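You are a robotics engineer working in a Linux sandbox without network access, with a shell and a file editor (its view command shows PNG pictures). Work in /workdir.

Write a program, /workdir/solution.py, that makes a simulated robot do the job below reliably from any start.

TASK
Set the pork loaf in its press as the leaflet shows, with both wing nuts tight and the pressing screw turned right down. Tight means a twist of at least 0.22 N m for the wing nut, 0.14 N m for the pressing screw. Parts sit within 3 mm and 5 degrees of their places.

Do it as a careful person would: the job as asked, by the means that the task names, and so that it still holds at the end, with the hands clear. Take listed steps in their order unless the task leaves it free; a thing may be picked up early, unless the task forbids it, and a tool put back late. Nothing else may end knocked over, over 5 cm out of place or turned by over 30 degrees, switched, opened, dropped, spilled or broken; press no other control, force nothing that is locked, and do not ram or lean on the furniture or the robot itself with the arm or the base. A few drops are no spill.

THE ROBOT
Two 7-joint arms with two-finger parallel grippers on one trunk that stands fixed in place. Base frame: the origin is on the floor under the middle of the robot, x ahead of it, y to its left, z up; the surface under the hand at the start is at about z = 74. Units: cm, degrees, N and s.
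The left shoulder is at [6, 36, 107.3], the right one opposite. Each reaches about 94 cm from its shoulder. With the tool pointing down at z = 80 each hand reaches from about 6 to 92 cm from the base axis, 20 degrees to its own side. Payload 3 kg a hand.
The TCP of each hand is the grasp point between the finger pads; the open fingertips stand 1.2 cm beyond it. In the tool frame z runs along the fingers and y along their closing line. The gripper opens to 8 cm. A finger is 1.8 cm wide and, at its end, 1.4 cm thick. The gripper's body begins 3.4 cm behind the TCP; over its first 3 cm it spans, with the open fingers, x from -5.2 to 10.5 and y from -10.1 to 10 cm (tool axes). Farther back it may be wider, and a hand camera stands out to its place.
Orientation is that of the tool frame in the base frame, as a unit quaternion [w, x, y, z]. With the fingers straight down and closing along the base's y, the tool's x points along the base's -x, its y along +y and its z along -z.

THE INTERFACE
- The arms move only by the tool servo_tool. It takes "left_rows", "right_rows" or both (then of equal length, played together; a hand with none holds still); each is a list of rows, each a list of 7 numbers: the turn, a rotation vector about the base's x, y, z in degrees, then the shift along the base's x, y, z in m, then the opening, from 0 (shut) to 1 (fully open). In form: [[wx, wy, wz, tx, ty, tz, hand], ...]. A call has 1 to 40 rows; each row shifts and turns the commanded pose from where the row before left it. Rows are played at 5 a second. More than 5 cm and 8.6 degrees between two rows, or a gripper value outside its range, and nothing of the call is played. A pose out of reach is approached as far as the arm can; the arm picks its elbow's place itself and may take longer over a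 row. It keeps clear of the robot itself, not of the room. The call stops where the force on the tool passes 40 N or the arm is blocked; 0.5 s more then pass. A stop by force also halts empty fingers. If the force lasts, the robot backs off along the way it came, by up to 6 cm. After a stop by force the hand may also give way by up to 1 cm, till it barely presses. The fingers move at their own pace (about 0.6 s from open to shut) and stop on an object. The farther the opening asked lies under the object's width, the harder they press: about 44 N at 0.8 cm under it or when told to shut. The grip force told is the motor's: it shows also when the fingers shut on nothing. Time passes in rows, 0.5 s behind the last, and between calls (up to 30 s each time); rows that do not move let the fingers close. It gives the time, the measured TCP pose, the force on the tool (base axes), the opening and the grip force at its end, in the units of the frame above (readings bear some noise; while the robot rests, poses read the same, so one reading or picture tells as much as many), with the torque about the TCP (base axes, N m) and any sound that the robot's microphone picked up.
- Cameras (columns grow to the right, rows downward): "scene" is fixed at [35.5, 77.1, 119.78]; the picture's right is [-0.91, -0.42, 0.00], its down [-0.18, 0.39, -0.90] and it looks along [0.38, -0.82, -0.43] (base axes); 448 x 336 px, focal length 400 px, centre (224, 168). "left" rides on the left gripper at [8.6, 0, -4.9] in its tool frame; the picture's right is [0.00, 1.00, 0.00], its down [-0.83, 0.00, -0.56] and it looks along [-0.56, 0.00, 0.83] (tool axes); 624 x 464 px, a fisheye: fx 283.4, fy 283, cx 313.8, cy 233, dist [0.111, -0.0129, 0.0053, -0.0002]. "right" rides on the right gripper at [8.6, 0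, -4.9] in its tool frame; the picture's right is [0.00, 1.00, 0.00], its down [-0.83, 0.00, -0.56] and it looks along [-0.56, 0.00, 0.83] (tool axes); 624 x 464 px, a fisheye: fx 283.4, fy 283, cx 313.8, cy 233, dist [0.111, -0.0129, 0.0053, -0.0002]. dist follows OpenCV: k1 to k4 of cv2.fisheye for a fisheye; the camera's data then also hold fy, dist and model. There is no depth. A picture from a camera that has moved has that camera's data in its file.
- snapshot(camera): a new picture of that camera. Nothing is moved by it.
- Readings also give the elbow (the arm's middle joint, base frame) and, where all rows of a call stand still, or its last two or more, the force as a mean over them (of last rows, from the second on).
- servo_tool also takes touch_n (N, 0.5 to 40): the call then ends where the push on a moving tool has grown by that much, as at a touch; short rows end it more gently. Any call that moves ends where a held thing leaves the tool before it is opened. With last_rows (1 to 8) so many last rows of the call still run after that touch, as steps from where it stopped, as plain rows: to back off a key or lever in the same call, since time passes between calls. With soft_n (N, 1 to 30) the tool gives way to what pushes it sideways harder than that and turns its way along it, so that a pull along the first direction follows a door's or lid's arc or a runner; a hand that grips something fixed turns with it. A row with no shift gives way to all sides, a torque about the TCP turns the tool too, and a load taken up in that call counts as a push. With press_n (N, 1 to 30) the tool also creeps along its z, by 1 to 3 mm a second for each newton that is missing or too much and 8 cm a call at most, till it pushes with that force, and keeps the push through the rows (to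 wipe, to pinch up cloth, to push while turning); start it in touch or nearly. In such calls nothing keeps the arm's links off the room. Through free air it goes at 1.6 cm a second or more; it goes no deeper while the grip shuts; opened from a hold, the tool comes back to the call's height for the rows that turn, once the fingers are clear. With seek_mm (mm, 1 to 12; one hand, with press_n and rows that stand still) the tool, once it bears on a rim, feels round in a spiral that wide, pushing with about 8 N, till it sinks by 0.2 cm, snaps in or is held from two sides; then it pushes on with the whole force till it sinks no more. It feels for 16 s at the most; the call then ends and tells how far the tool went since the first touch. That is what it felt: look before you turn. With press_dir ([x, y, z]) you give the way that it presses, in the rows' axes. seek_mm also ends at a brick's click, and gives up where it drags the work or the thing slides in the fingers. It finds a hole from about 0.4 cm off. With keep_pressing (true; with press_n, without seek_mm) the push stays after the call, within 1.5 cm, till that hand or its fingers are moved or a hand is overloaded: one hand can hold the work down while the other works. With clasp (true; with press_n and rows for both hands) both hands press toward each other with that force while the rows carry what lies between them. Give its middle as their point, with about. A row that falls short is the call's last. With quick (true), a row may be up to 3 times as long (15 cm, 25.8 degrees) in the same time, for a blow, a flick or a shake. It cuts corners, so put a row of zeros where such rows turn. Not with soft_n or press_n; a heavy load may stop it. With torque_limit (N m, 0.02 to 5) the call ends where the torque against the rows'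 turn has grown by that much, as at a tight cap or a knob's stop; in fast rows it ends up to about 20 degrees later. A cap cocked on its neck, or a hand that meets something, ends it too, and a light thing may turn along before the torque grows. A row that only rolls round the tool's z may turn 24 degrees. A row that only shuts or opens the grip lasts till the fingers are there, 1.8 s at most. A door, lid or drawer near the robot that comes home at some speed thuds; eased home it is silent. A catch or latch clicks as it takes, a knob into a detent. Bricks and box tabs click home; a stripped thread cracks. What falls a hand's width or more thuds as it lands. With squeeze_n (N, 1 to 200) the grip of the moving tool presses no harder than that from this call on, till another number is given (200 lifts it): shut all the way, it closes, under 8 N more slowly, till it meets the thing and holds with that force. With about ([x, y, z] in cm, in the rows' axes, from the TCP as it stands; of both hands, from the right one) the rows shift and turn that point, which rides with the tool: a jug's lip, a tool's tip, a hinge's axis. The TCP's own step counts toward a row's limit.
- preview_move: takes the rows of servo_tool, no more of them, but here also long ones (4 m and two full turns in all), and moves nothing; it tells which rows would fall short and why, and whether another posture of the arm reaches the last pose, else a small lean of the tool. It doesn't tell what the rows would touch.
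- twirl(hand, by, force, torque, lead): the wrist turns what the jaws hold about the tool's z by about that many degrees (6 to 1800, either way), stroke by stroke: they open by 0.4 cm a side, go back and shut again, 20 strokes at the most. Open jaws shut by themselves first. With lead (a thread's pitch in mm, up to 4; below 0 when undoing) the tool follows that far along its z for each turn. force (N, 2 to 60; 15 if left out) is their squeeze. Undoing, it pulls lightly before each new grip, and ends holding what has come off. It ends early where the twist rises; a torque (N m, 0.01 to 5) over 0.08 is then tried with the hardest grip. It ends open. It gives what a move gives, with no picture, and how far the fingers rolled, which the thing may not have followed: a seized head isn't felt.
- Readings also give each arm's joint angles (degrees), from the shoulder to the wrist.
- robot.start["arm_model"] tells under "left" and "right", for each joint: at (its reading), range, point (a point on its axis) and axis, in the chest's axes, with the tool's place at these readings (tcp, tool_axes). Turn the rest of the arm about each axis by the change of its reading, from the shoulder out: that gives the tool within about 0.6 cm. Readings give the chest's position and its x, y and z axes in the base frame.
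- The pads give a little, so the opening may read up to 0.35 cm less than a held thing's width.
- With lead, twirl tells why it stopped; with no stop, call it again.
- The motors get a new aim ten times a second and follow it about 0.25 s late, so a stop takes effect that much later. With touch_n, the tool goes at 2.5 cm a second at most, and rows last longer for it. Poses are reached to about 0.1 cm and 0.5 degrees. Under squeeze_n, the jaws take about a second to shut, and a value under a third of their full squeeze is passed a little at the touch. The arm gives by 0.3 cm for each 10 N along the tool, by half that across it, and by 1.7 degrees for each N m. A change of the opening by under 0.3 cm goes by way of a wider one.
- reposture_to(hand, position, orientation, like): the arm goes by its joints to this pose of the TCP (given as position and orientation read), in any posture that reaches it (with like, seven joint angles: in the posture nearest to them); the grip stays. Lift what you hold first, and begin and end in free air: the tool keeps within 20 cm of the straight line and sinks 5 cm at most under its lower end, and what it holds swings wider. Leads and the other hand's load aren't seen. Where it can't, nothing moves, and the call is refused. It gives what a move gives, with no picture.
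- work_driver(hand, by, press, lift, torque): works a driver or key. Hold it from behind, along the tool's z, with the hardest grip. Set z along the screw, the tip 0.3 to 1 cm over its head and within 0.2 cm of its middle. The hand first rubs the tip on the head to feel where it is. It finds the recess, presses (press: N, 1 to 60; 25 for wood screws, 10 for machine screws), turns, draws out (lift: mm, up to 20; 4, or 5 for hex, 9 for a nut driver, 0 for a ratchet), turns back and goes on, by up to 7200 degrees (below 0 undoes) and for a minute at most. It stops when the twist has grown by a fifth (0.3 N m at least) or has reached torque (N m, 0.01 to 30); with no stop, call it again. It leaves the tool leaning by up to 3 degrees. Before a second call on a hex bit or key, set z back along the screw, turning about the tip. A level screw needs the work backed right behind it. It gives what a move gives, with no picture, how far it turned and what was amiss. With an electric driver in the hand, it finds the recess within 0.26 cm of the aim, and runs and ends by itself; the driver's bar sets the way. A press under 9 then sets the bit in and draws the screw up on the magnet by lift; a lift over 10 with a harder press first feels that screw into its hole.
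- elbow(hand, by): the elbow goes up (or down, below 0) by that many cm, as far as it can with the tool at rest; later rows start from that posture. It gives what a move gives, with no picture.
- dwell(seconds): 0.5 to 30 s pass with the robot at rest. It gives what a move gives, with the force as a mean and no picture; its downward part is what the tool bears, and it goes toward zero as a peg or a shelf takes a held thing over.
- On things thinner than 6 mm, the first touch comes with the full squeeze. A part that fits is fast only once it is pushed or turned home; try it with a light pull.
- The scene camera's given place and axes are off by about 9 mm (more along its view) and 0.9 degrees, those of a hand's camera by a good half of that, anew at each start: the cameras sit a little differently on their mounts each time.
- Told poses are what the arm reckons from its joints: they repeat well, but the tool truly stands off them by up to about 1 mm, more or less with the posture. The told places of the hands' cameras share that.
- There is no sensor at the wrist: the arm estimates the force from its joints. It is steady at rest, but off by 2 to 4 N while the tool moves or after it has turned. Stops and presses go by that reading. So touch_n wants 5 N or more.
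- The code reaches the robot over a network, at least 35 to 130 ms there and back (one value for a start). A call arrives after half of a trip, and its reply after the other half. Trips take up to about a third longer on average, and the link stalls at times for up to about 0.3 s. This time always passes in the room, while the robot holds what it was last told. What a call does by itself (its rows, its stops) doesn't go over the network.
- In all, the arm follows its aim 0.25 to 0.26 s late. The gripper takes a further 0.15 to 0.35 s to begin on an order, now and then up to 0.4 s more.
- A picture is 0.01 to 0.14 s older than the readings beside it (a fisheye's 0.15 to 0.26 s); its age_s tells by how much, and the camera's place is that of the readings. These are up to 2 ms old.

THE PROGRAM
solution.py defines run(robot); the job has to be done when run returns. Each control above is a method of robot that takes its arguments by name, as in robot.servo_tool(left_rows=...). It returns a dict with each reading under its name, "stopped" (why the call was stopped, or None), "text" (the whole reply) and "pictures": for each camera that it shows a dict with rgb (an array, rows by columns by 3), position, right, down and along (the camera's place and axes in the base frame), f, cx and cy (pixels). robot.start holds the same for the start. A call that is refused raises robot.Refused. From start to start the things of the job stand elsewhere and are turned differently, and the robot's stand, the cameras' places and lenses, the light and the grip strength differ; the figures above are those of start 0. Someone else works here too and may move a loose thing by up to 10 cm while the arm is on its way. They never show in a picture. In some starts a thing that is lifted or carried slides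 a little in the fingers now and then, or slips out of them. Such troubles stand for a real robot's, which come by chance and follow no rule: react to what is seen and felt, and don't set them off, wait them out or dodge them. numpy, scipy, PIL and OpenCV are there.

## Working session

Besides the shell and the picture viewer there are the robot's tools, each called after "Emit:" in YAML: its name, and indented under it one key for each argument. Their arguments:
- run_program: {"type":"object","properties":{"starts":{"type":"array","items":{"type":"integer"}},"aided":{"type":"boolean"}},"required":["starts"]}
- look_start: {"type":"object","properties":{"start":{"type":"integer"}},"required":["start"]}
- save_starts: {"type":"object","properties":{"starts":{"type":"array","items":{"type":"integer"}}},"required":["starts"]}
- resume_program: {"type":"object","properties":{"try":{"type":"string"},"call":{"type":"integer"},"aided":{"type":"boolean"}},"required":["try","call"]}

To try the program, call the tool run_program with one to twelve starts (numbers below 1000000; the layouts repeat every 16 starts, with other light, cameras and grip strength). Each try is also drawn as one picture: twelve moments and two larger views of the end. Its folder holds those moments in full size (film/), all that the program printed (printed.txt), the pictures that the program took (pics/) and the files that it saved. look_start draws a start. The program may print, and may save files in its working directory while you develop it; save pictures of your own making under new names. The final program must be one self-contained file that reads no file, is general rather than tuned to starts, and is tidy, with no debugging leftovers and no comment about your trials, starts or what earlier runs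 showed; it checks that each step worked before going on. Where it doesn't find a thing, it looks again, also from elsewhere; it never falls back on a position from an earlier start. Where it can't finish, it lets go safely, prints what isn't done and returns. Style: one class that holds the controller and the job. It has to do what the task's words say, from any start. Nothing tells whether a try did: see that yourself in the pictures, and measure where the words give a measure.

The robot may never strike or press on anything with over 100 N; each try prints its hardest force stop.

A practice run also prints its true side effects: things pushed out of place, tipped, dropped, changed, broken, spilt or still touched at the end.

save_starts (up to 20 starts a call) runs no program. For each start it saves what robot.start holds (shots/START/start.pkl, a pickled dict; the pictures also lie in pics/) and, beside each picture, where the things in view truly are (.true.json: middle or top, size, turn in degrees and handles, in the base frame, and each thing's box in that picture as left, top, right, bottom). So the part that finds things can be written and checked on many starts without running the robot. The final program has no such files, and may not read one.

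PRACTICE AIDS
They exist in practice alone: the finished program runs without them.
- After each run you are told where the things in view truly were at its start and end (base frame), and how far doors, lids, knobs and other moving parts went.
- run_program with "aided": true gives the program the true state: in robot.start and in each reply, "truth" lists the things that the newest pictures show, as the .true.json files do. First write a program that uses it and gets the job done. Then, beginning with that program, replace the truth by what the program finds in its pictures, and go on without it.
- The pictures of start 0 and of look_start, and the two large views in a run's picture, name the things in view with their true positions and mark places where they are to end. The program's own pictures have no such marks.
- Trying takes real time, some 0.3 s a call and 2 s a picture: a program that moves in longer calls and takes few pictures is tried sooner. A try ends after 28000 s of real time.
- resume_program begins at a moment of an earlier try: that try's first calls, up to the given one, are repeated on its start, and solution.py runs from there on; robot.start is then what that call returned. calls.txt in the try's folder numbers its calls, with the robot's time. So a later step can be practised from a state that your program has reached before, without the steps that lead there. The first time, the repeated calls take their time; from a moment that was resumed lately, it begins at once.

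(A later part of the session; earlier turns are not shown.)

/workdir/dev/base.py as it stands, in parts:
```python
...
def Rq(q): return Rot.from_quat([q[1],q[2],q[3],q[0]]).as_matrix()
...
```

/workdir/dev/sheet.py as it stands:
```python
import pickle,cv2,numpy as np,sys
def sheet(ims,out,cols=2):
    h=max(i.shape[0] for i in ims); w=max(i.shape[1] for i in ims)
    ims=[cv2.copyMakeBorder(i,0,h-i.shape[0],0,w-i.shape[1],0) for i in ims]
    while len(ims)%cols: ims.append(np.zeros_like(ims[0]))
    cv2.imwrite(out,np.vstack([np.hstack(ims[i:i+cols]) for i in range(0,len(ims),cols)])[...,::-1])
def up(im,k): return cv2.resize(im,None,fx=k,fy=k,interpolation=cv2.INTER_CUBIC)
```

Emit:
run_program:
  starts: [0,1,2,3,4,5,6,7]

```text
start 0: the program ran to its end; ended at 25 s after 22 calls; force stops 0; side effects: none; picture: runs/004_start0/film.png
truly, at the start (base frame, cm): press foot middle [63.9, -1.7, 82.0], turned 24.0 degrees; steel mould middle [75.9, 24.0, 79.3], turned 18.0 degrees; wrapped pork loaf middle [80.3, 35.6, 78.7], turned -158.0 degrees; press plunger middle [56.0, 35.2, 75.9], turned 47.0 degrees; cross bar middle [72.0, -24.6, 75.4], turned 90.0 degrees; spacer tube middle [64.4, 18.0, 80.8], turned -90.0 degrees; spacer tube middle [76.4, 18.0, 80.8], turned -90.0 degrees; wing nut middle [55.7, -27.3, 75.1], turned 36.0 degrees; wing nut middle [71.8, -37.3, 75.9], turned -168.0 degrees; pressing screw middle [63.4, -13.4, 75.4], turned 152.0 degrees; bamboo board middle [71.0, -31.0, 75.7], turned -90.0 degrees; bamboo board middle [70.4, 28.5, 75.9], turned -90.0 degrees
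truly, at the end (base frame, cm): press foot middle [63.9, -1.7, 82.0], turned 24.0 degrees; steel mould middle [75.9, 24.0, 79.3], turned 18.0 degrees; wrapped pork loaf middle [80.3, 35.6, 78.7], turned -158.0 degrees; press plunger middle [56.0, 35.2, 75.9], turned 47.0 degrees; cross bar middle [72.0, -24.6, 75.4], turned 90.0 degrees; spacer tube middle [64.4, 18.0, 80.8], turned -90.0 degrees; spacer tube middle [76.4, 18.0, 80.8], turned -90.0 degrees; wing nut middle [55.7, -27.3, 75.1], turned 36.0 degrees; wing nut middle [71.8, -37.3, 75.9], turned -168.0 degrees; pressing screw middle [63.4, -13.4, 75.4], turned 152.0 degrees; bamboo board middle [71.0, -31.0, 75.7], turned -90.0 degrees; bamboo board middle [70.4, 28.5, 75.9], turned -90.0 degrees; leaflet middle [102.2, 0.3, 87.3], turned -85.0 degrees

start 1: the program ran to its end; ended at 24 s after 22 calls; force stops 0; side effects: none; picture: runs/004_start1/film.png
truly, at the start (base frame, cm): press foot middle [75.3, -6.9, 82.0], turned 40.0 degrees; steel mould middle [76.2, 18.2, 79.3], turned -112.0 degrees; wrapped pork loaf middle [86.4, 29.4, 78.7], turned 55.0 degrees; press plunger middle [75.7, 32.9, 76.3], turned 6.0 degrees; cross bar middle [84.1, -32.9, 76.2], turned 41.0 degrees; spacer tube middle [70.0, 11.5, 80.8], turned -90.0 degrees; spacer tube middle [82.0, 11.5, 80.8], turned -90.0 degrees; wing nut middle [67.3, -40.5, 75.9], turned 151.0 degrees; wing nut middle [62.6, -47.4, 75.1], turned 165.0 degrees; pressing screw middle [70.2, -32.5, 77.8], turned 177.0 degrees; bamboo board middle [76.0, 22.0, 75.9], turned -90.0 degrees; bamboo board middle [77.6, -37.9, 75.7], turned -89.0 degrees
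truly, at the end (base frame, cm): press foot middle [75.3, -6.9, 82.0], turned 40.0 degrees; steel mould middle [76.2, 18.2, 79.3], turned -112.0 degrees; wrapped pork loaf middle [86.4, 29.4, 78.7], turned 55.0 degrees; press plunger middle [75.7, 32.9, 76.3], turned 6.0 degrees; cross bar middle [84.1, -32.9, 76.2], turned 41.0 degrees; spacer tube middle [70.0, 11.5, 80.8], turned -90.0 degrees; spacer tube middle [82.0, 11.5, 80.8], turned -90.0 degrees; wing nut middle [67.3, -40.5, 75.9], turned 151.0 degrees; wing nut middle [62.6, -47.4, 75.1], turned 165.0 degrees; pressing screw middle [70.2, -32.5, 77.8], turned 177.0 degrees; bamboo board middle [76.0, 22.0, 75.9], turned -90.0 degrees; bamboo board middle [77.6, -37.9, 75.7], turned -89.0 degrees

start 2: the program ran to its end; ended at 24 s after 22 calls; force stops 0; side effects: none; picture: runs/004_start2/film.png
truly, at the start (base frame, cm): press foot middle [68.7, -2.9, 82.0], turned 168.0 degrees; steel mould middle [55.2, 32.2, 78.5], turned -164.0 degrees; wrapped pork loaf middle [83.3, 34.8, 78.7], turned -171.0 degrees; press plunger middle [68.1, 36.7, 76.3], turned 133.0 degrees; cross bar middle [73.1, -46.6, 75.7], turned 105.0 degrees; spacer tube middle [66.1, 17.1, 80.8], turned -93.0 degrees; spacer tube middle [78.1, 16.5, 80.8], turned -93.0 degrees; wing nut middle [62.4, -34.4, 75.9], turned 81.0 degrees; wing nut middle [65.7, -38.7, 75.9], turned -112.0 degrees; pressing screw middle [64.6, -16.0, 77.8], turned 58.0 degrees; bamboo board middle [72.7, 27.3, 75.9], turned -93.0 degrees; bamboo board middle [72.1, -32.4, 75.7], turned -97.0 degrees; leaflet middle [99.5, 1.7, 87.3], turned -93.0 degrees
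truly, at the end (base frame, cm): press foot middle [68.7, -2.9, 82.0], turned 168.0 degrees; steel mould middle [55.2, 32.2, 78.5], turned -164.0 degrees; wrapped pork loaf middle [83.3, 34.8, 78.7], turned -171.0 degrees; press plunger middle [68.1, 36.7, 76.3], turned 133.0 degrees; cross bar middle [73.1, -46.6, 75.7], turned 105.0 degrees; spacer tube middle [66.1, 17.1, 80.8], turned -93.0 degrees; spacer tube middle [78.1, 16.5, 80.8], turned -93.0 degrees; wing nut middle [62.4, -34.4, 75.9], turned 81.0 degrees; wing nut middle [65.7, -38.7, 75.9], turned -112.0 degrees; pressing screw middle [64.6, -16.0, 77.8], turned 58.0 degrees; bamboo board middle [72.1, -32.4, 75.7], turned -97.0 degrees; bamboo board middle [72.7, 27.3, 75.9], turned -93.0 degrees; leaflet middle [99.5, 1.7, 87.3], turned -93.0 degrees

start 3: the program ran to its end; ended at 22 s after 22 calls; force stops 0; side effects: none; picture: runs/004_start3/film.png
truly, at the start (base frame, cm): press foot middle [63.6, -1.2, 82.0], turned -87.0 degrees; steel mould middle [79.9, 26.3, 79.3], turned -35.0 degrees; wrapped pork loaf middle [82.8, 40.5, 78.7], turned -155.0 degrees; press plunger middle [62.4, 33.6, 76.3], turned -147.0 degrees; cross bar middle [55.4, -33.8, 75.1], turned 126.0 degrees; spacer tube middle [66.2, 17.9, 80.8], turned -86.0 degrees; spacer tube middle [78.2, 18.7, 80.8], turned -86.0 degrees; wing nut middle [69.6, -34.1, 75.9], turned -154.0 degrees; wing nut middle [68.0, -47.7, 75.9], turned -102.0 degrees; pressing screw middle [54.7, -19.8, 77.0], turned 168.0 degrees; bamboo board middle [70.4, -33.9, 75.7], turned -80.0 degrees; bamboo board middle [71.5, 28.8, 75.9], turned -86.0 degrees
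truly, at the end (base frame, cm): press foot middle [63.6, -1.2, 82.0], turned -87.0 degrees; steel mould middle [79.9, 26.3, 79.3], turned -35.0 degrees; wrapped pork loaf middle [82.8, 40.5, 78.7], turned -155.0 degrees; press plunger middle [62.4, 33.6, 76.3], turned -147.0 degrees; cross bar middle [55.4, -33.8, 75.1], turned 126.0 degrees; spacer tube middle [66.2, 17.9, 80.8], turned -86.0 degrees; spacer tube middle [78.2, 18.7, 80.8], turned -86.0 degrees; wing nut middle [69.6, -34.1, 75.9], turned -154.0 degrees; wing nut middle [68.0, -47.7, 75.9], turned -102.0 degrees; pressing screw middle [54.7, -19.8, 77.0], turned 168.0 degrees; bamboo board middle [70.4, -33.9, 75.7], turned -80.0 degrees; bamboo board middle [71.5, 28.8, 75.9], turned -86.0 degrees; leaflet middle [97.9, -4.7, 87.3], turned -92.0 degrees

start 4: the program ran to its end; ended at 25 s after 22 calls; force stops 0; side effects: none; picture: runs/004_start4/film.png
truly, at the start (base frame, cm): press foot middle [69.3, 17.2, 82.0], turned -176.0 degrees; steel mould middle [80.2, 47.4, 79.3], turned 38.0 degrees; wrapped pork loaf middle [71.2, 51.5, 78.7], turned -174.0 degrees; press plunger middle [58.5, 36.0, 76.3], turned -179.0 degrees; cross bar middle [58.0, -29.2, 75.2], turned 102.0 degrees; spacer tube middle [64.4, 34.6, 80.8], turned -84.0 degrees; spacer tube middle [76.3, 35.7, 80.8], turned -84.0 degrees; wing nut middle [59.3, 7.7, 75.1], turned -141.0 degrees; wing nut middle [67.4, -25.0, 75.9], turned 17.0 degrees; pressing screw middle [72.8, 2.7, 78.2], turned 168.0 degrees; bamboo board middle [69.3, 45.6, 75.9], turned -84.0 degrees; bamboo board middle [72.8, -13.5, 75.7], turned -94.0 degrees
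truly, at the end (base frame, cm): press foot middle [69.3, 17.2, 82.0], turned -176.0 degrees; steel mould middle [80.2, 47.4, 79.3], turned 38.0 degrees; wrapped pork loaf middle [71.2, 51.5, 78.7], turned -174.0 degrees; press plunger middle [58.5, 36.0, 76.3], turned -179.0 degrees; cross bar middle [58.0, -29.2, 75.2], turned 102.0 degrees; spacer tube middle [64.4, 34.6, 80.8], turned -84.0 degrees; spacer tube middle [76.3, 35.7, 80.8], turned -84.0 degrees; wing nut middle [59.3, 7.7, 75.1], turned -141.0 degrees; wing nut middle [67.4, -25.0, 75.9], turned 17.0 degrees; pressing screw middle [72.8, 2.7, 78.2], turned 168.0 degrees; bamboo board middle [72.8, -13.5, 75.7], turned -94.0 degrees; leaflet middle [101.3, 18.5, 87.3], turned -96.0 degrees

start 5: the program ran to its end; ended at 22 s after 22 calls; force stops 0; side effects: none; picture: runs/004_start5/film.png
truly, at the start (base frame, cm): press foot middle [74.1, -2.0, 82.0], turned 40.0 degrees; steel mould middle [57.6, 1.1, 78.5], turned -147.0 degrees; wrapped pork loaf middle [72.8, 39.7, 78.7], turned 90.0 degrees; press plunger middle [84.7, 31.9, 76.1], turned 171.0 degrees; cross bar middle [85.7, -34.1, 75.5], turned -40.0 degrees; spacer tube middle [63.5, 17.3, 80.8], turned -96.0 degrees; spacer tube middle [75.4, 16.1, 80.8], turned -96.0 degrees; wing nut middle [68.8, -34.1, 75.9], turned -121.0 degrees; wing nut middle [73.2, -45.6, 76.0], turned -98.0 degrees; pressing screw middle [58.6, -25.9, 77.0], turned 151.0 degrees; bamboo board middle [71.4, -31.0, 75.7], turned -93.0 degrees; bamboo board middle [70.5, 27.2, 75.9], turned -96.0 degrees
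truly, at the end (base frame, cm): press foot middle [74.1, -2.0, 82.0], turned 40.0 degrees; steel mould middle [57.6, 1.1, 78.5], turned -147.0 degrees; wrapped pork loaf middle [72.8, 39.7, 78.7], turned 90.0 degrees; press plunger middle [84.7, 31.9, 76.1], turned 171.0 degrees; cross bar middle [85.7, -34.1, 75.5], turned -40.0 degrees; spacer tube middle [63.5, 17.3, 80.8], turned -96.0 degrees; spacer tube middle [75.4, 16.1, 80.8], turned -96.0 degrees; wing nut middle [68.8, -34.1, 75.9], turned -121.0 degrees; wing nut middle [73.2, -45.6, 76.0], turned -98.0 degrees; pressing screw middle [58.6, -25.9, 77.0], turned 151.0 degrees; bamboo board middle [71.4, -31.0, 75.7], turned -93.0 degrees; bamboo board middle [70.5, 27.2, 75.9], turned -96.0 degrees; leaflet middle [101.3, 0.0, 87.3], turned -89.0 degrees

start 6: the program ran to its end; ended at 23 s after 22 calls; force stops 0; side effects: none; picture: runs/004_start6/film.png
truly, at the start (base frame, cm): press foot middle [79.8, 8.9, 82.0], turned 95.0 degrees; steel mould middle [56.4, 25.6, 79.0], turned 165.0 degrees; wrapped pork loaf middle [75.9, 39.6, 78.7], turned 81.0 degrees; press plunger middle [82.8, 28.5, 76.3], turned -90.0 degrees; cross bar middle [60.8, -39.8, 74.6], turned -19.0 degrees; spacer tube middle [65.0, 26.5, 80.8], turned -90.0 degrees; spacer tube middle [77.0, 26.5, 80.8], turned -90.0 degrees; wing nut middle [62.5, -15.2, 75.9], turned 142.0 degrees; wing nut middle [54.9, -29.1, 75.1], turned -63.0 degrees; pressing screw middle [63.9, -0.1, 77.0], turned -23.0 degrees; bamboo board middle [71.0, -21.0, 75.7], turned -90.0 degrees; bamboo board middle [71.0, 37.0, 75.9], turned -90.0 degrees
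truly, at the end (base frame, cm): press foot middle [79.8, 8.9, 82.0], turned 95.0 degrees; steel mould middle [56.4, 25.6, 79.0], turned 165.0 degrees; wrapped pork loaf middle [75.9, 39.6, 78.7], turned 81.0 degrees; press plunger middle [82.8, 28.5, 76.3], turned -90.0 degrees; cross bar middle [60.8, -39.8, 74.6], turned -19.0 degrees; spacer tube middle [65.0, 26.5, 80.8], turned -90.0 degrees; spacer tube middle [77.0, 26.5, 80.8], turned -90.0 degrees; wing nut middle [62.5, -15.2, 75.9], turned 142.0 degrees; wing nut middle [54.9, -29.1, 75.1], turned -63.0 degrees; pressing screw middle [63.9, -0.1, 77.0], turned -23.0 degrees; bamboo board middle [71.0, -21.0, 75.7], turned -90.0 degrees; leaflet middle [98.8, 10.4, 87.3], turned -93.0 degrees; bamboo board middle [71.0, 37.0, 75.9], turned -90.0 degrees

start 7: the program ran to its end; ended at 25 s after 22 calls; force stops 0; side effects: none; picture: runs/004_start7/film.png
truly, at the start (base frame, cm): press foot middle [66.9, -7.5, 82.0], turned 140.0 degrees; steel mould middle [88.2, 27.7, 79.0], turned 82.0 degrees; wrapped pork loaf middle [74.0, 20.4, 78.7], turned 86.0 degrees; press plunger middle [86.6, -6.3, 75.5], turned -153.0 degrees; cross bar middle [84.3, -45.6, 76.1], turned -83.0 degrees; spacer tube middle [66.7, 13.0, 80.8], turned -94.0 degrees; spacer tube middle [78.7, 12.2, 80.8], turned -94.0 degrees; wing nut middle [75.9, -41.5, 75.9], turned -109.0 degrees; wing nut middle [66.2, -49.1, 75.9], turned 163.0 degrees; pressing screw middle [67.6, -24.8, 77.8], turned -151.0 degrees; bamboo board middle [73.3, 23.1, 75.9], turned -94.0 degrees
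truly, at the end (base frame, cm): press foot middle [66.9, -7.5, 82.0], turned 140.0 degrees; steel mould middle [88.2, 27.7, 79.0], turned 82.0 degrees; wrapped pork loaf middle [74.0, 20.4, 78.7], turned 86.0 degrees; press plunger middle [86.6, -6.3, 75.5], turned -153.0 degrees; cross bar middle [84.3, -45.6, 76.1], turned -83.0 degrees; spacer tube middle [66.7, 13.0, 80.8], turned -94.0 degrees; spacer tube middle [78.7, 12.2, 80.8], turned -94.0 degrees; wing nut middle [75.9, -41.5, 75.9], turned -109.0 degrees; wing nut middle [66.2, -49.1, 75.9], turned 163.0 degrees; pressing screw middle [67.6, -24.8, 77.8], turned -151.0 degrees; bamboo board middle [73.3, 23.1, 75.9], turned -94.0 degrees; bamboo board middle [76.9, -37.3, 75.7], turned -86.0 degrees
```

```bash
ls /workdir/runs
```

```text
002_start0
003_start3
004_start0
004_start1
004_start2
004_start3
004_start4
004_start5
004_start6
004_start7
```

Emit:
run_program:
  starts: [8,9,10,11,12,13,14,15]

```text
start 8: the program ran to its end; ended at 22 s after 22 calls; force stops 0; side effects: none; picture: runs/005_start8/film.png
truly, at the start (base frame, cm): press foot middle [75.1, 9.1, 82.0], turned -87.0 degrees; steel mould middle [63.7, 17.3, 78.5], turned -180.0 degrees; wrapped pork loaf middle [82.3, 50.8, 78.7], turned 74.0 degrees; press plunger middle [59.8, 4.0, 75.5], turned -37.0 degrees; cross bar middle [53.7, -16.9, 75.3], turned 81.0 degrees; spacer tube middle [63.0, 28.7, 80.8], turned -95.0 degrees; spacer tube middle [74.9, 27.6, 80.8], turned -95.0 degrees; wing nut middle [64.1, -24.6, 75.9], turned -83.0 degrees; wing nut middle [60.0, -28.6, 75.9], turned -157.0 degrees; pressing screw middle [65.7, -18.9, 77.8], turned -167.0 degrees; bamboo board middle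 [69.9, 38.6, 75.9], turned -95.0 degrees; bamboo board middle [70.1, -23.9, 75.7], turned -83.0 degrees
truly, at the end (base frame, cm): press foot middle [75.1, 9.1, 82.0], turned -87.0 degrees; steel mould middle [63.7, 17.3, 78.5], turned -180.0 degrees; wrapped pork loaf middle [82.3, 50.8, 78.7], turned 74.0 degrees; press plunger middle [59.8, 4.0, 75.5], turned -37.0 degrees; cross bar middle [53.7, -16.9, 75.3], turned 81.0 degrees; spacer tube middle [63.0, 28.7, 80.8], turned -95.0 degrees; spacer tube middle [74.9, 27.6, 80.8], turned -95.0 degrees; wing nut middle [64.1, -24.6, 75.9], turned -83.0 degrees; wing nut middle [60.0, -28.6, 75.9], turned -157.0 degrees; pressing screw middle [65.7, -18.9, 77.8], turned -167.0 degrees; bamboo board middle [70.1, -23.9, 75.7], turned -83.0 degrees; leaflet middle [98.1, 10.4, 87.3], turned -85.0 degrees

start 9: the program ran to its end; ended at 23 s after 22 calls; force stops 0; side effects: none; picture: runs/005_start9/film.png
truly, at the start (base frame, cm): press foot middle [74.5, -3.0, 82.0], turned -94.0 degrees; steel mould middle [61.5, -4.0, 78.5], turned 106.0 degrees; wrapped pork loaf middle [72.0, 36.1, 78.7], turned 41.0 degrees; press plunger middle [56.8, 17.4, 75.5], turned 160.0 degrees; cross bar middle [70.7, -47.0, 76.0], turned -99.0 degrees; spacer tube middle [66.4, 15.5, 80.8], turned -88.0 degrees; spacer tube middle [78.3, 15.9, 80.8], turned -88.0 degrees; wing nut middle [66.7, -27.3, 75.9], turned -55.0 degrees; wing nut middle [60.7, -43.6, 75.9], turned -168.0 degrees; pressing screw middle [57.3, -21.1, 77.8], turned 104.0 degrees; bamboo board middle [72.0, 26.2, 75.9], turned -88.0 degrees; bamboo board middle [69.4, -34.4, 75.7], turned -83.0 degrees
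truly, at the end (base frame, cm): press foot middle [74.5, -3.0, 82.0], turned -94.0 degrees; steel mould middle [61.5, -4.0, 78.5], turned 106.0 degrees; wrapped pork loaf middle [72.0, 36.1, 78.7], turned 41.0 degrees; press plunger middle [56.8, 17.4, 75.5], turned 160.0 degrees; cross bar middle [70.7, -47.0, 76.0], turned -99.0 degrees; spacer tube middle [66.4, 15.5, 80.8], turned -88.0 degrees; spacer tube middle [78.3, 15.9, 80.8], turned -88.0 degrees; wing nut middle [66.7, -27.3, 75.9], turned -55.0 degrees; wing nut middle [60.7, -43.6, 75.9], turned -168.0 degrees; pressing screw middle [57.3, -21.1, 77.8], turned 104.0 degrees; bamboo board middle [69.4, -34.4, 75.7], turned -83.0 degrees; bamboo board middle [72.0, 26.2, 75.9], turned -88.0 degrees; leaflet middle [102.2, -3.3, 87.3], turned -90.0 degrees

start 10: the program ran to its end; ended at 23 s after 22 calls; force stops 0; side effects: none; picture: runs/005_start10/film.png
truly, at the start (base frame, cm): press foot middle [73.9, 1.1, 82.0], turned -23.0 degrees; steel mould middle [55.2, 26.4, 78.5], turned -44.0 degrees; wrapped pork loaf middle [67.0, 33.3, 78.7], turned 61.0 degrees; press plunger middle [56.0, 7.9, 75.5], turned 48.0 degrees; cross bar middle [75.9, -44.0, 75.8], turned -102.0 degrees; spacer tube middle [67.1, 20.6, 80.8], turned -87.0 degrees; spacer tube middle [79.0, 21.3, 80.8], turned -87.0 degrees; wing nut middle [66.4, -38.1, 75.9], turned -21.0 degrees; wing nut middle [60.6, -43.3, 75.9], turned 116.0 degrees; pressing screw middle [59.5, -31.6, 77.8], turned -157.0 degrees; bamboo board middle [69.9, -29.9, 75.7], turned -84.0 degrees; bamboo board middle [72.5, 31.4, 75.9], turned -87.0 degrees
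truly, at the end (base frame, cm): press foot middle [73.9, 1.1, 82.0], turned -23.0 degrees; steel mould middle [55.2, 26.4, 78.5], turned -44.0 degrees; wrapped pork loaf middle [67.0, 33.3, 78.7], turned 61.0 degrees; press plunger middle [56.0, 7.9, 75.5], turned 48.0 degrees; cross bar middle [75.9, -44.0, 75.8], turned -102.0 degrees; spacer tube middle [67.1, 20.6, 80.8], turned -87.0 degrees; spacer tube middle [79.0, 21.3, 80.8], turned -87.0 degrees; wing nut middle [66.4, -38.1, 75.9], turned -21.0 degrees; wing nut middle [60.6, -43.3, 75.9], turned 116.0 degrees; pressing screw middle [59.5, -31.6, 77.8], turned -157.0 degrees; bamboo board middle [69.9, -29.9, 75.7], turned -84.0 degrees; bamboo board middle [72.5, 31.4, 75.9], turned -87.0 degrees; leaflet middle [102.8, 3.5, 87.3], turned -95.0 degrees

start 11: the program ran to its end; ended at 23 s after 22 calls; force stops 0; side effects: none; picture: runs/005_start11/film.png
truly, at the start (base frame, cm): press foot middle [71.4, -6.9, 82.0], turned -177.0 degrees; steel mould middle [78.6, 33.4, 79.3], turned -37.0 degrees; wrapped pork loaf middle [68.3, 29.0, 78.7], turned -53.0 degrees; press plunger middle [83.8, 17.3, 76.1], turned 167.0 degrees; cross bar middle [70.7, -34.7, 75.9], turned 68.0 degrees; spacer tube middle [64.4, 16.1, 80.8], turned -96.0 degrees; spacer tube middle [76.3, 14.9, 80.8], turned -96.0 degrees; wing nut middle [56.1, -23.7, 75.1], turned 148.0 degrees; wing nut middle [61.2, -37.7, 75.9], turned -169.0 degrees; pressing screw middle [55.1, -16.7, 77.0], turned -30.0 degrees; bamboo board middle [71.4, 26.0, 75.9], turned -96.0 degrees; bamboo board middle [71.0, -31.0, 75.7], turned -90.0 degrees
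truly, at the end (base frame, cm): press foot middle [71.4, -6.9, 82.0], turned -177.0 degrees; steel mould middle [78.6, 33.4, 79.3], turned -37.0 degrees; wrapped pork loaf middle [68.3, 29.0, 78.7], turned -53.0 degrees; press plunger middle [83.8, 17.3, 76.1], turned 167.0 degrees; cross bar middle [70.7, -34.7, 75.9], turned 68.0 degrees; spacer tube middle [64.4, 16.1, 80.8], turned -96.0 degrees; spacer tube middle [76.3, 14.9, 80.8], turned -96.0 degrees; wing nut middle [56.1, -23.7, 75.1], turned 148.0 degrees; wing nut middle [61.2, -37.7, 75.9], turned -169.0 degrees; pressing screw middle [55.1, -16.7, 77.0], turned -30.0 degrees; bamboo board middle [71.0, -31.0, 75.7], turned -90.0 degrees; bamboo board middle [71.4, 26.0, 75.9], turned -96.0 degrees; leaflet middle [102.6, -1.9, 87.3], turned -94.0 degrees

start 12: the program ran to its end; ended at 24 s after 22 calls; force stops 0; side effects: none; picture: runs/005_start12/film.png
truly, at the start (base frame, cm): press foot middle [71.0, -2.5, 82.0], turned -35.0 degrees; steel mould middle [57.3, 26.2, 79.0], turned 105.0 degrees; wrapped pork loaf middle [83.3, 33.3, 78.7], turned -111.0 degrees; press plunger middle [70.5, 40.1, 76.3], turned -51.0 degrees; cross bar middle [70.9, -36.9, 75.4], turned 60.0 degrees; spacer tube middle [65.0, 20.1, 80.8], turned -96.0 degrees; spacer tube middle [76.9, 18.8, 80.8], turned -96.0 degrees; wing nut middle [59.3, -35.3, 75.9], turned 5.0 degrees; wing nut middle [62.7, -51.1, 75.1], turned -144.0 degrees; pressing screw middle [61.1, -23.9, 77.8], turned 144.0 degrees; bamboo board middle [72.1, 29.9, 75.9], turned -96.0 degrees; bamboo board middle [71.0, -31.0, 75.7], turned -90.0 degrees
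truly, at the end (base frame, cm): press foot middle [71.0, -2.5, 82.0], turned -35.0 degrees; steel mould middle [57.3, 26.2, 79.0], turned 105.0 degrees; wrapped pork loaf middle [83.3, 33.3, 78.7], turned -111.0 degrees; press plunger middle [70.5, 40.1, 76.3], turned -51.0 degrees; cross bar middle [70.9, -36.9, 75.4], turned 60.0 degrees; spacer tube middle [65.0, 20.1, 80.8], turned -96.0 degrees; spacer tube middle [76.9, 18.8, 80.8], turned -96.0 degrees; wing nut middle [59.3, -35.3, 75.9], turned 5.0 degrees; wing nut middle [62.7, -51.1, 75.1], turned -144.0 degrees; pressing screw middle [61.1, -23.9, 77.8], turned 144.0 degrees; bamboo board middle [71.0, -31.0, 75.7], turned -90.0 degrees; bamboo board middle [72.1, 29.9, 75.9], turned -96.0 degrees; leaflet middle [102.3, -4.8, 87.3], turned -89.0 degrees

start 13: the program ran to its end; ended at 24 s after 22 calls; force stops 0; side effects: none; picture: runs/005_start13/film.png
truly, at the start (base frame, cm): press foot middle [76.4, 7.3, 82.0], turned 9.0 degrees; steel mould middle [83.2, 39.5, 79.0], turned -109.0 degrees; wrapped pork loaf middle [69.2, 48.4, 78.7], turned 86.0 degrees; press plunger middle [59.4, 4.8, 75.5], turned 79.0 degrees; cross bar middle [71.9, -39.5, 75.7], turned -89.0 degrees; spacer tube middle [64.3, 23.8, 80.8], turned -84.0 degrees; spacer tube middle [76.2, 25.1, 80.8], turned -84.0 degrees; wing nut middle [55.3, -30.4, 75.1], turned 134.0 degrees; wing nut middle [61.9, -46.1, 75.1], turned -42.0 degrees; pressing screw middle [67.9, -17.9, 77.8], turned 6.0 degrees; bamboo board middle [69.2, 34.9, 75.9], turned -84.0 degrees; bamboo board middle [71.0, -26.0, 75.7], turned -90.0 degrees
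truly, at the end (base frame, cm): press foot middle [76.4, 7.3, 82.0], turned 9.0 degrees; steel mould middle [83.2, 39.5, 79.0], turned -109.0 degrees; wrapped pork loaf middle [69.2, 48.4, 78.7], turned 86.0 degrees; press plunger middle [59.4, 4.8, 75.5], turned 79.0 degrees; cross bar middle [71.9, -39.5, 75.7], turned -89.0 degrees; spacer tube middle [64.3, 23.8, 80.8], turned -84.0 degrees; spacer tube middle [76.2, 25.1, 80.8], turned -84.0 degrees; wing nut middle [55.3, -30.4, 75.1], turned 134.0 degrees; wing nut middle [61.9, -46.1, 75.1], turned -42.0 degrees; pressing screw middle [67.9, -17.9, 77.8], turned 6.0 degrees; bamboo board middle [71.0, -26.0, 75.7], turned -90.0 degrees; leaflet middle [101.7, 0.2, 87.3], turned -100.0 degrees; bamboo board middle [69.2, 34.9, 75.9], turned -84.0 degrees

start 14: the program ran to its end; ended at 23 s after 22 calls; force stops 0; side effects: none; picture: runs/005_start14/film.png
truly, at the start (base frame, cm): press foot middle [77.2, 8.1, 82.0], turned 87.0 degrees; steel mould middle [76.6, 47.0, 79.3], turned -60.0 degrees; wrapped pork loaf middle [89.9, 36.8, 76.4], turned -89.0 degrees; press plunger middle [57.2, 44.6, 76.0], turned 165.0 degrees; cross bar middle [71.4, -27.4, 75.9], turned 95.0 degrees; spacer tube middle [63.9, 28.4, 80.8], turned -94.0 degrees; spacer tube middle [75.9, 27.5, 80.8], turned -94.0 degrees; wing nut middle [74.0, -14.9, 75.9], turned -81.0 degrees; wing nut middle [57.8, -23.1, 75.9], turned -65.0 degrees; pressing screw middle [67.1, -8.4, 77.8], turned 50.0 degrees; bamboo board middle [70.1, -21.8, 75.7], turned -100.0 degrees; bamboo board middle [70.7, 38.4, 75.9], turned -94.0 degrees
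truly, at the end (base frame, cm): press foot middle [77.2, 8.1, 82.0], turned 87.0 degrees; steel mould middle [76.6, 47.0, 79.3], turned -60.0 degrees; wrapped pork loaf middle [89.9, 36.8, 76.4], turned -89.0 degrees; press plunger middle [57.2, 44.6, 76.0], turned 165.0 degrees; cross bar middle [71.4, -27.4, 75.9], turned 95.0 degrees; spacer tube middle [63.9, 28.4, 80.8], turned -94.0 degrees; spacer tube middle [75.9, 27.5, 80.8], turned -94.0 degrees; wing nut middle [74.0, -14.9, 75.9], turned -81.0 degrees; wing nut middle [57.8, -23.1, 75.9], turned -65.0 degrees; pressing screw middle [67.1, -8.4, 77.8], turned 50.0 degrees; bamboo board middle [70.1, -21.8, 75.7], turned -100.0 degrees; leaflet middle [102.4, 6.4, 87.3], turned -82.0 degrees

start 15: the program ran to its end; ended at 23 s after 22 calls; force stops 0; side effects: none; picture: runs/005_start15/film.png
truly, at the start (base frame, cm): press foot middle [68.6, 2.2, 82.0], turned -148.0 degrees; steel mould middle [76.3, 26.9, 79.3], turned 97.0 degrees; wrapped pork loaf middle [83.7, 28.6, 78.7], turned -95.0 degrees; press plunger middle [54.7, 25.1, 75.5], turned -140.0 degrees; cross bar middle [82.0, -27.1, 75.8], turned -106.0 degrees; spacer tube middle [67.4, 20.7, 80.8], turned -88.0 degrees; spacer tube middle [79.4, 21.1, 80.8], turned -88.0 degrees; wing nut middle [70.3, -22.1, 75.9], turned -65.0 degrees; wing nut middle [66.4, -31.5, 75.9], turned 178.0 degrees; pressing screw middle [56.9, -18.2, 77.0], turned 97.0 degrees; bamboo board middle [71.0, -26.0, 75.7], turned -90.0 degrees; bamboo board middle [73.1, 31.4, 75.9], turned -88.0 degrees
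truly, at the end (base frame, cm): press foot middle [68.6, 2.2, 82.0], turned -148.0 degrees; steel mould middle [76.3, 26.9, 79.3], turned 97.0 degrees; wrapped pork loaf middle [83.7, 28.6, 78.7], turned -95.0 degrees; press plunger middle [54.7, 25.1, 75.5], turned -140.0 degrees; cross bar middle [82.0, -27.1, 75.8], turned -106.0 degrees; spacer tube middle [67.4, 20.7, 80.8], turned -88.0 degrees; spacer tube middle [79.4, 21.1, 80.8], turned -88.0 degrees; wing nut middle [70.3, -22.1, 75.9], turned -65.0 degrees; wing nut middle [66.4, -31.5, 75.9], turned 178.0 degrees; pressing screw middle [56.9, -18.2, 77.0], turned 97.0 degrees; bamboo board middle [71.0, -26.0, 75.7], turned -90.0 degrees; bamboo board middle [73.1, 31.4, 75.9], turned -88.0 degrees; leaflet middle [101.9, 3.2, 87.3], turned -100.0 degrees
```

```bash
cd /workdir; cat runs/00[45]*/printed.txt; python3 -c "
import sys; sys.path.insert(0,'dev')
from sheet import *
S=pickle.load(open('runs/004_start7/shots.pkl','rb'))
sheet([up(s['pic']['rgb'],.6) for s in S],'v/a.png',5)
from base import *
for s in S[:6]:
    h=s['cam']; p=s['pic']; R=Rq(s['read'][h+'_orientation'])
    print(h,np.round(R.T@(p['position']-s['read'][h+'_position']),2),np.round(R.T@p['along'],3),p['f'],p['cx'],p['cy'])
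"
```

```text
right [ 8.61 -0.05 -4.95] [-0.564  0.     0.826] 283.4 313.8 233.0
left [ 8.6   0.03 -4.86] [-0.562  0.     0.827] 283.4 313.8 233.0
right [ 8.57 -0.06 -4.89] [-0.562 -0.001  0.827] 283.4 313.8 233.0
left [ 8.56  0.04 -4.86] [-0.563 -0.002  0.826] 283.4 313.8 233.0
right [ 8.69 -0.01 -4.96] [-0.562  0.003  0.827] 283.4 313.8 233.0
left [ 8.62  0.01 -4.87] [-0.563  0.002  0.827] 283.4 313.8 233.0
```

View /workdir/v/a.png

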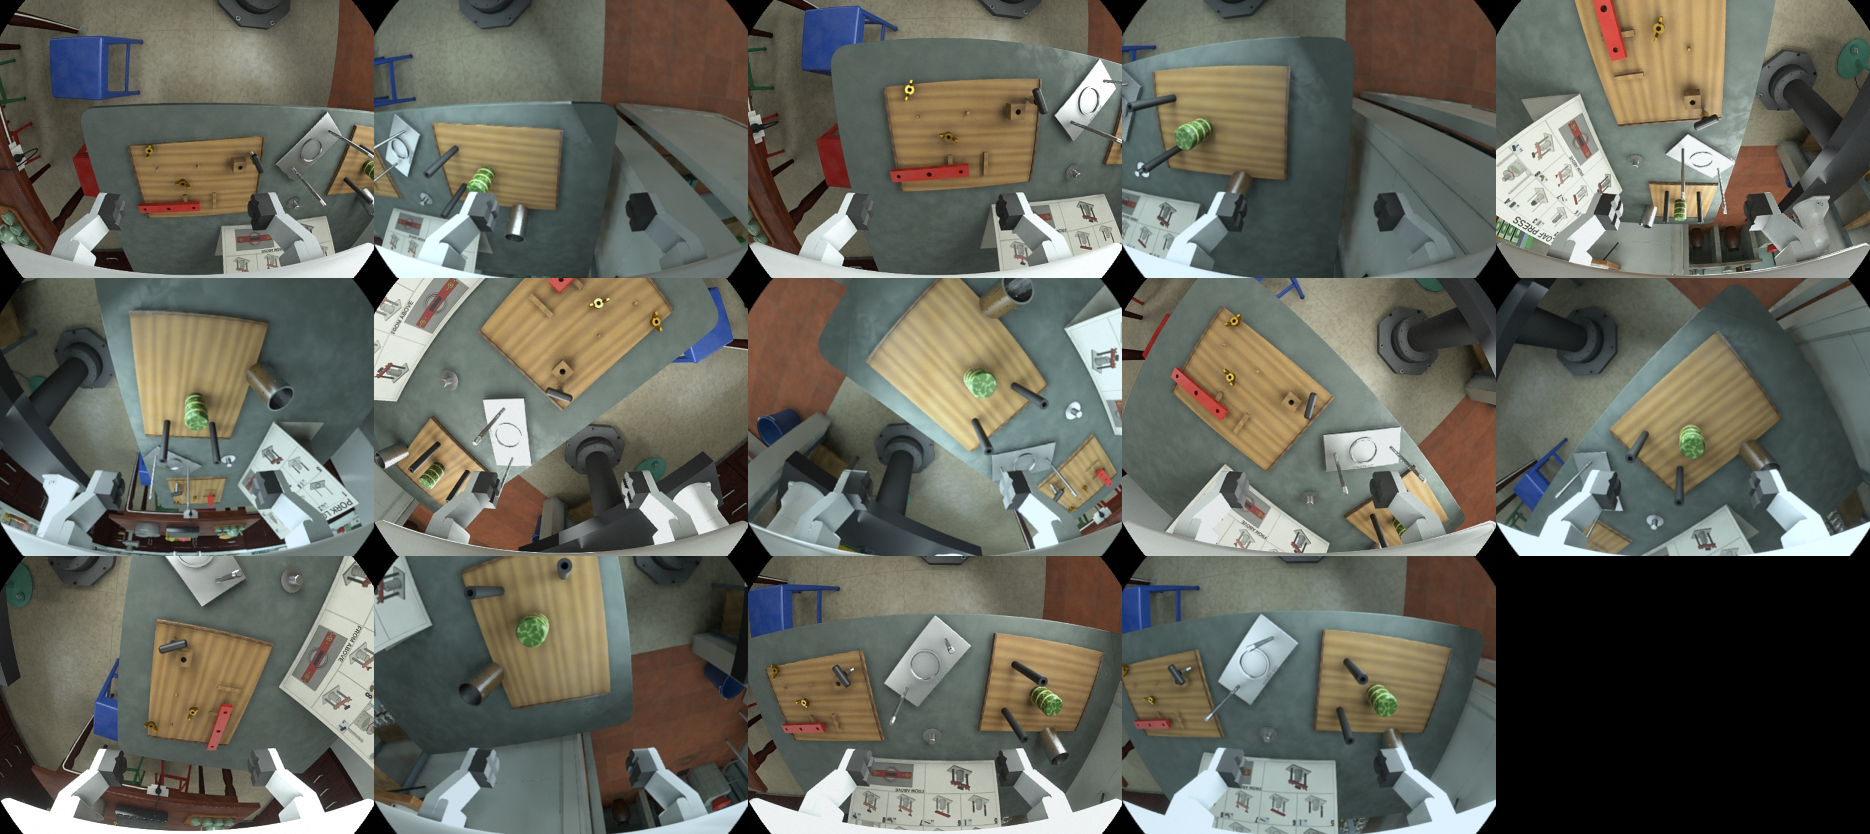

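```bash
cd /workdir && cat > dev/cal0.py <<'EOF'
import sys; sys.path.insert(0,'dev')
from base import *
from sheet import *
import glob,json
from types import SimpleNamespace as NS
from scipy.optimize import least_squares
def load(s): return pickle.load(open(glob.glob(f'runs/00[45]_start{s}/shots.pkl')[0],'rb'))
def mk(sh):
    p=sh['pic']; M=np.array([p['right'],p['down'],p['along']]); M=Rot.from_matrix(M).as_matrix()
    return NS(hand=sh['cam'],rgb=p['rgb'],C0=np.array(p['position']),M0=M,C=np.array(p['position']),M=M,K=np.array([[p['f'],0,p['cx']],[0,p['fy'],p['cy']],[0,0,1]]),D=np.array(p['dist']),read=sh['read'])
def proj(v,P):
    q=(P-v.C)@v.M.T; r=np.hypot(q[...,0],q[...,1])+1e-9; t=np.arctan2(r,q[...,2]); t2=t*t
    k=t*(1+t2*(v.D[0]+t2*(v.D[1]+t2*(v.D[2]+t2*v.D[3]))))/r
    return np.stack([v.K[0,0]*k*q[...,0]+v.K[0,2],v.K[1,1]*k*q[...,1]+v.K[1,2]],-1)
def rays(v,uv):
    x=(uv-v.K[:2,2])/np.diag(v.K)[:2]; r=np.linalg.norm(x,axis=-1)+1e-9
    t=np.linspace(0,1.5,600); t=np.interp(r,t*(1+t**2*(v.D[0]+t**2*(v.D[1]+t**2*(v.D[2]+t**2*v.D[3])))),t)
    return np.concatenate([x*(np.sin(t)/r)[...,None],np.cos(t)[...,None]],-1)
def apply(V,x):
    for v in V:
        e=x[:6] if v.hand=='left' else x[6:]
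        v.C=v.C0+e[:3]@v.M0; v.M=Rot.from_rotvec(e[3:],degrees=True).as_matrix()@v.M0
def calib(V,mode=0):
    sift=cv2.SIFT_create(1500,contrastThreshold=0.015,enable_precise_upscale=True)
    F=[]
    for v in V:
        g=cv2.cvtColor(v.rgb,cv2.COLOR_RGB2GRAY); g=np.clip(g*(110/np.median(g)),0,255).astype(np.uint8)
        k,d=sift.detectAndCompute(g,None)
        uv=np.array([a.pt for a in k]); r=rays(v,uv); ok=r[:,2]>.5
        d=np.sqrt(d/d.sum(1,keepdims=True))
        F.append((r[ok],d[ok]))
    I,J,A,Bq=[],[],[],[]
    for i in range(len(V)):
        for j in range(i):
            s=F[i][1]@F[j][1].T
            a=F[i][0]@V[i].M; b=F[j][0]@V[j].M; t=V[j].C-V[i].C
            if np.linalg.norm(t)<4: continue
            best=s.argmax(1); top=np.partition(s,-2,axis=1)[:,-2:]
            ok=((1-top[:,1])<.7*(1-top[:,0]))&(s.argmax(0)[best]==np.arange(len(best)))
            ii=np.flatnonzero(ok); jj=best[ii]; a=a[ii]; b=b[jj]
            n=np.cross(a,b); nn=(n*n).sum(1)+1e-9
            la=(np.cross(t,b)*n).sum(1)/nn; lb=(np.cross(t,a)*n).sum(1)/nn
            gap=np.abs(n@t)/np.sqrt(nn)
            ok=(la>15)&(lb>15)&(gap<1.5+.03*la)
            I+=[i]*ok.sum(); J+=[j]*ok.sum(); A.append(F[i][0][ii[ok]]); Bq.append(F[j][0][jj[ok]])
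    I,J,A,Bq=np.array(I),np.array(J),np.vstack(A),np.vstack(Bq)
    def res(x):
        apply(V,x[:12]); M=np.array([v.M for v in V]); C=np.array([v.C for v in V])
        pr=[x[:12]/np.tile([.5]*3+[.5]*3,2)*.5]
        if len(x)>12:
            e=x[12:].reshape(-1,6); C=C+e[:,:3]; M=M@Rot.from_rotvec(e[:,3:],degrees=True).as_matrix(); pr.append((e/[.04,.04,.04,.05,.05,.05]).ravel()*.5)
        a=np.einsum('ni,nij->nj',A,M[I]); b=np.einsum('ni,nij->nj',Bq,M[J]); t=C[J]-C[I]
        na=np.cross(t,b); nb=np.cross(t,a)
        r=283*(a*na).sum(1)/np.sqrt((na*na).sum(1)+(nb*nb).sum(1))
        r=np.sign(r)*sc*np.sqrt(np.log1p((r/sc)**2))
        return np.concatenate([r]+pr)
    x=np.zeros(12)
    for sc in (3,1,.5): x=least_squares(res,x).x
    if mode: x=least_squares(res,np.r_[x,np.zeros(6*len(V))],max_nfev=8).x
    r=res(x)[:len(I)]; apply(V,x[:12])
    return x,len(I),np.median(abs(r))
if __name__=='__main__':
    out={}; ims=[]
    for s in range(16):
        t=time.time(); V=[mk(a) for a in load(s)]; x,n,m=calib(V,1); x0,_,m0=calib([mk(a) for a in load(s)],0)
        print(s,n,'%.2f %.2f'%(m0,m),np.round(x[:12],2),'d',np.round(abs(x[:12]-x0).reshape(4,3).max(1),2),'%.1fs'%(time.time()-t)); out[s]=x
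    pickle.dump(out,open('dev/cal.pkl','wb'))
EOF
python3 -c "import numpy" && sed -i '1a import numpy; numpy.set_printoptions(linewidth=200,suppress=True)' dev/cal0.py && python3 dev/cal0.py
```

```text
0 5451 0.38 0.27 [ 0.54  0.14 -0.45 -0.17  0.23  0.36 -0.13 -0.05  0.19 -0.42 -0.29  0.41] d [0.15 0.08 0.11 0.06] 6.8s
1 4489 0.36 0.27 [-0.07  0.72  1.94  0.34  0.09  0.56 -0.26 -0.58 -0.16  0.3  -0.08 -0.17] d [0.04 0.03 0.01 0.04] 4.9s
2 5635 0.28 0.24 [ 0.41 -0.33 -0.44  0.77  0.34  0.36  0.01 -0.52 -0.24  0.21  0.05 -0.06] d [0.03 0.06 0.04 0.03] 6.4s
3 5320 0.35 0.25 [-0.64  0.4  -1.33  0.23  0.14 -0.38 -0.03  0.2  -0.28  0.02 -0.31  0.32] d [0.24 0.07 0.21 0.06] 6.3s
4 4695 0.31 0.25 [ 0.28  0.54  0.01  0.66  0.02  0.08 -0.22 -0.34  1.03  0.32  0.69  0.  ] d [0.07 0.06 0.07 0.03] 5.1s
5 5658 0.40 0.23 [ 0.43 -0.58 -0.21  0.17 -0.16  0.09 -0.05 -0.07  0.56 -0.36  0.13  0.03] d [0.1  0.06 0.03 0.08] 5.9s
6 4983 0.36 0.27 [ 0.35  0.22  0.74 -0.65 -0.33  0.08  0.21 -0.3  -0.04  0.23  0.5   0.3 ] d [0.05 0.05 0.09 0.08] 6.0s
7 5202 0.32 0.25 [-0.06  0.11  0.15 -0.13 -0.39 -0.06  0.25 -0.1  -0.34 -0.19  0.52 -0.4 ] d [0.09 0.02 0.13 0.04] 6.1s
8 5434 0.34 0.25 [ 0.08  0.35  0.28  0.31 -0.34  0.28  0.2  -0.65  1.2   0.05 -0.29  0.36] d [0.05 0.02 0.1  0.03] 6.1s
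9 5092 0.39 0.24 [ 0.11 -0.44 -0.72 -0.35  0.35 -0.19 -0.48  0.17  0.45  0.11 -0.05 -0.53] d [0.03 0.03 0.06 0.09] 5.6s
10 5415 0.39 0.23 [ 0.36 -0.2  -0.33 -0.05  0.46 -0.26 -0.22 -0.65  1.26 -0.12  0.44 -0.07] d [0.04 0.03 0.17 0.09] 6.3s
11 5301 0.35 0.23 [-0.    0.07  0.19  0.19  0.01  0.36  0.23  0.04  0.33 -0.   -0.19 -0.17] d [0.03 0.09 0.07 0.14] 5.6s
12 5775 0.32 0.22 [ 0.08 -0.3  -0.04 -0.14 -0.19  0.16  0.18  0.18  0.39  0.19 -0.25  0.47] d [0.05 0.09 0.08 0.1 ] 5.9s
13 5241 0.32 0.24 [-0.12  0.01 -0.61 -0.3  -0.21 -0.12 -0.1  -0.52  1.11  0.17  0.31  0.01] d [0.06 0.03 0.11 0.03] 5.7s
14 4896 0.38 0.29 [-0.22  0.21  0.12  0.37 -0.37  0.34  0.6  -0.27  0.16  0.09 -0.02 -0.21] d [0.17 0.09 0.12 0.1 ] 6.0s
15 5160 0.33 0.26 [ 0.2  -0.04 -0.26  0.14  0.15 -0.02  0.69  0.48  0.53  0.03  0.35 -0.11] d [0.08 0.1  0.1  0.15] 5.6s
```

```bash
cd /workdir && cat > dev/fing.py <<'EOF'
from cal0 import *
cal=pickle.load(open('dev/cal.pkl','rb'))
ims=[]
Y,Z=np.meshgrid(np.arange(-7,7,.02),np.arange(2,-4,-.02))
for s in range(16):
    V=[mk(a) for a in load(s)]; apply(V,cal[s][:12])
    for h in('left','right'):
        acc=[]
        for v in V:
            if v.hand!=h: continue
            Rc=np.array([[0,1,0],[-.8272,0,-.5619],[-.5619,0,.8272]]); R=v.M0.T@Rc; p=v.C0-R@[8.6,0,-4.9]
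            P=p+np.stack([0*Y+.9,Y,Z],-1)@R.T; uv=proj(v,P).astype(np.float32)
            acc.append(cv2.remap(v.rgb,uv[...,0],uv[...,1],cv2.INTER_CUBIC))
        m=np.median(acc,0).astype(np.uint8)
        for y in(-5,-4,4,5): m[:,int((y+7)/.02)]=(255,0,0)
        for z in(0,1): m[int((2-z)/.02)]=(255,0,0)
        ims.append(np.hstack([m[20:170,50:180],m[20:170,520:650]]))
        if s==3 and h=='right': big=m
sheet(ims+[up(big,.37)],'v/a.png',6)
EOF
python3 dev/fing.py
```

```text
(no output)
```

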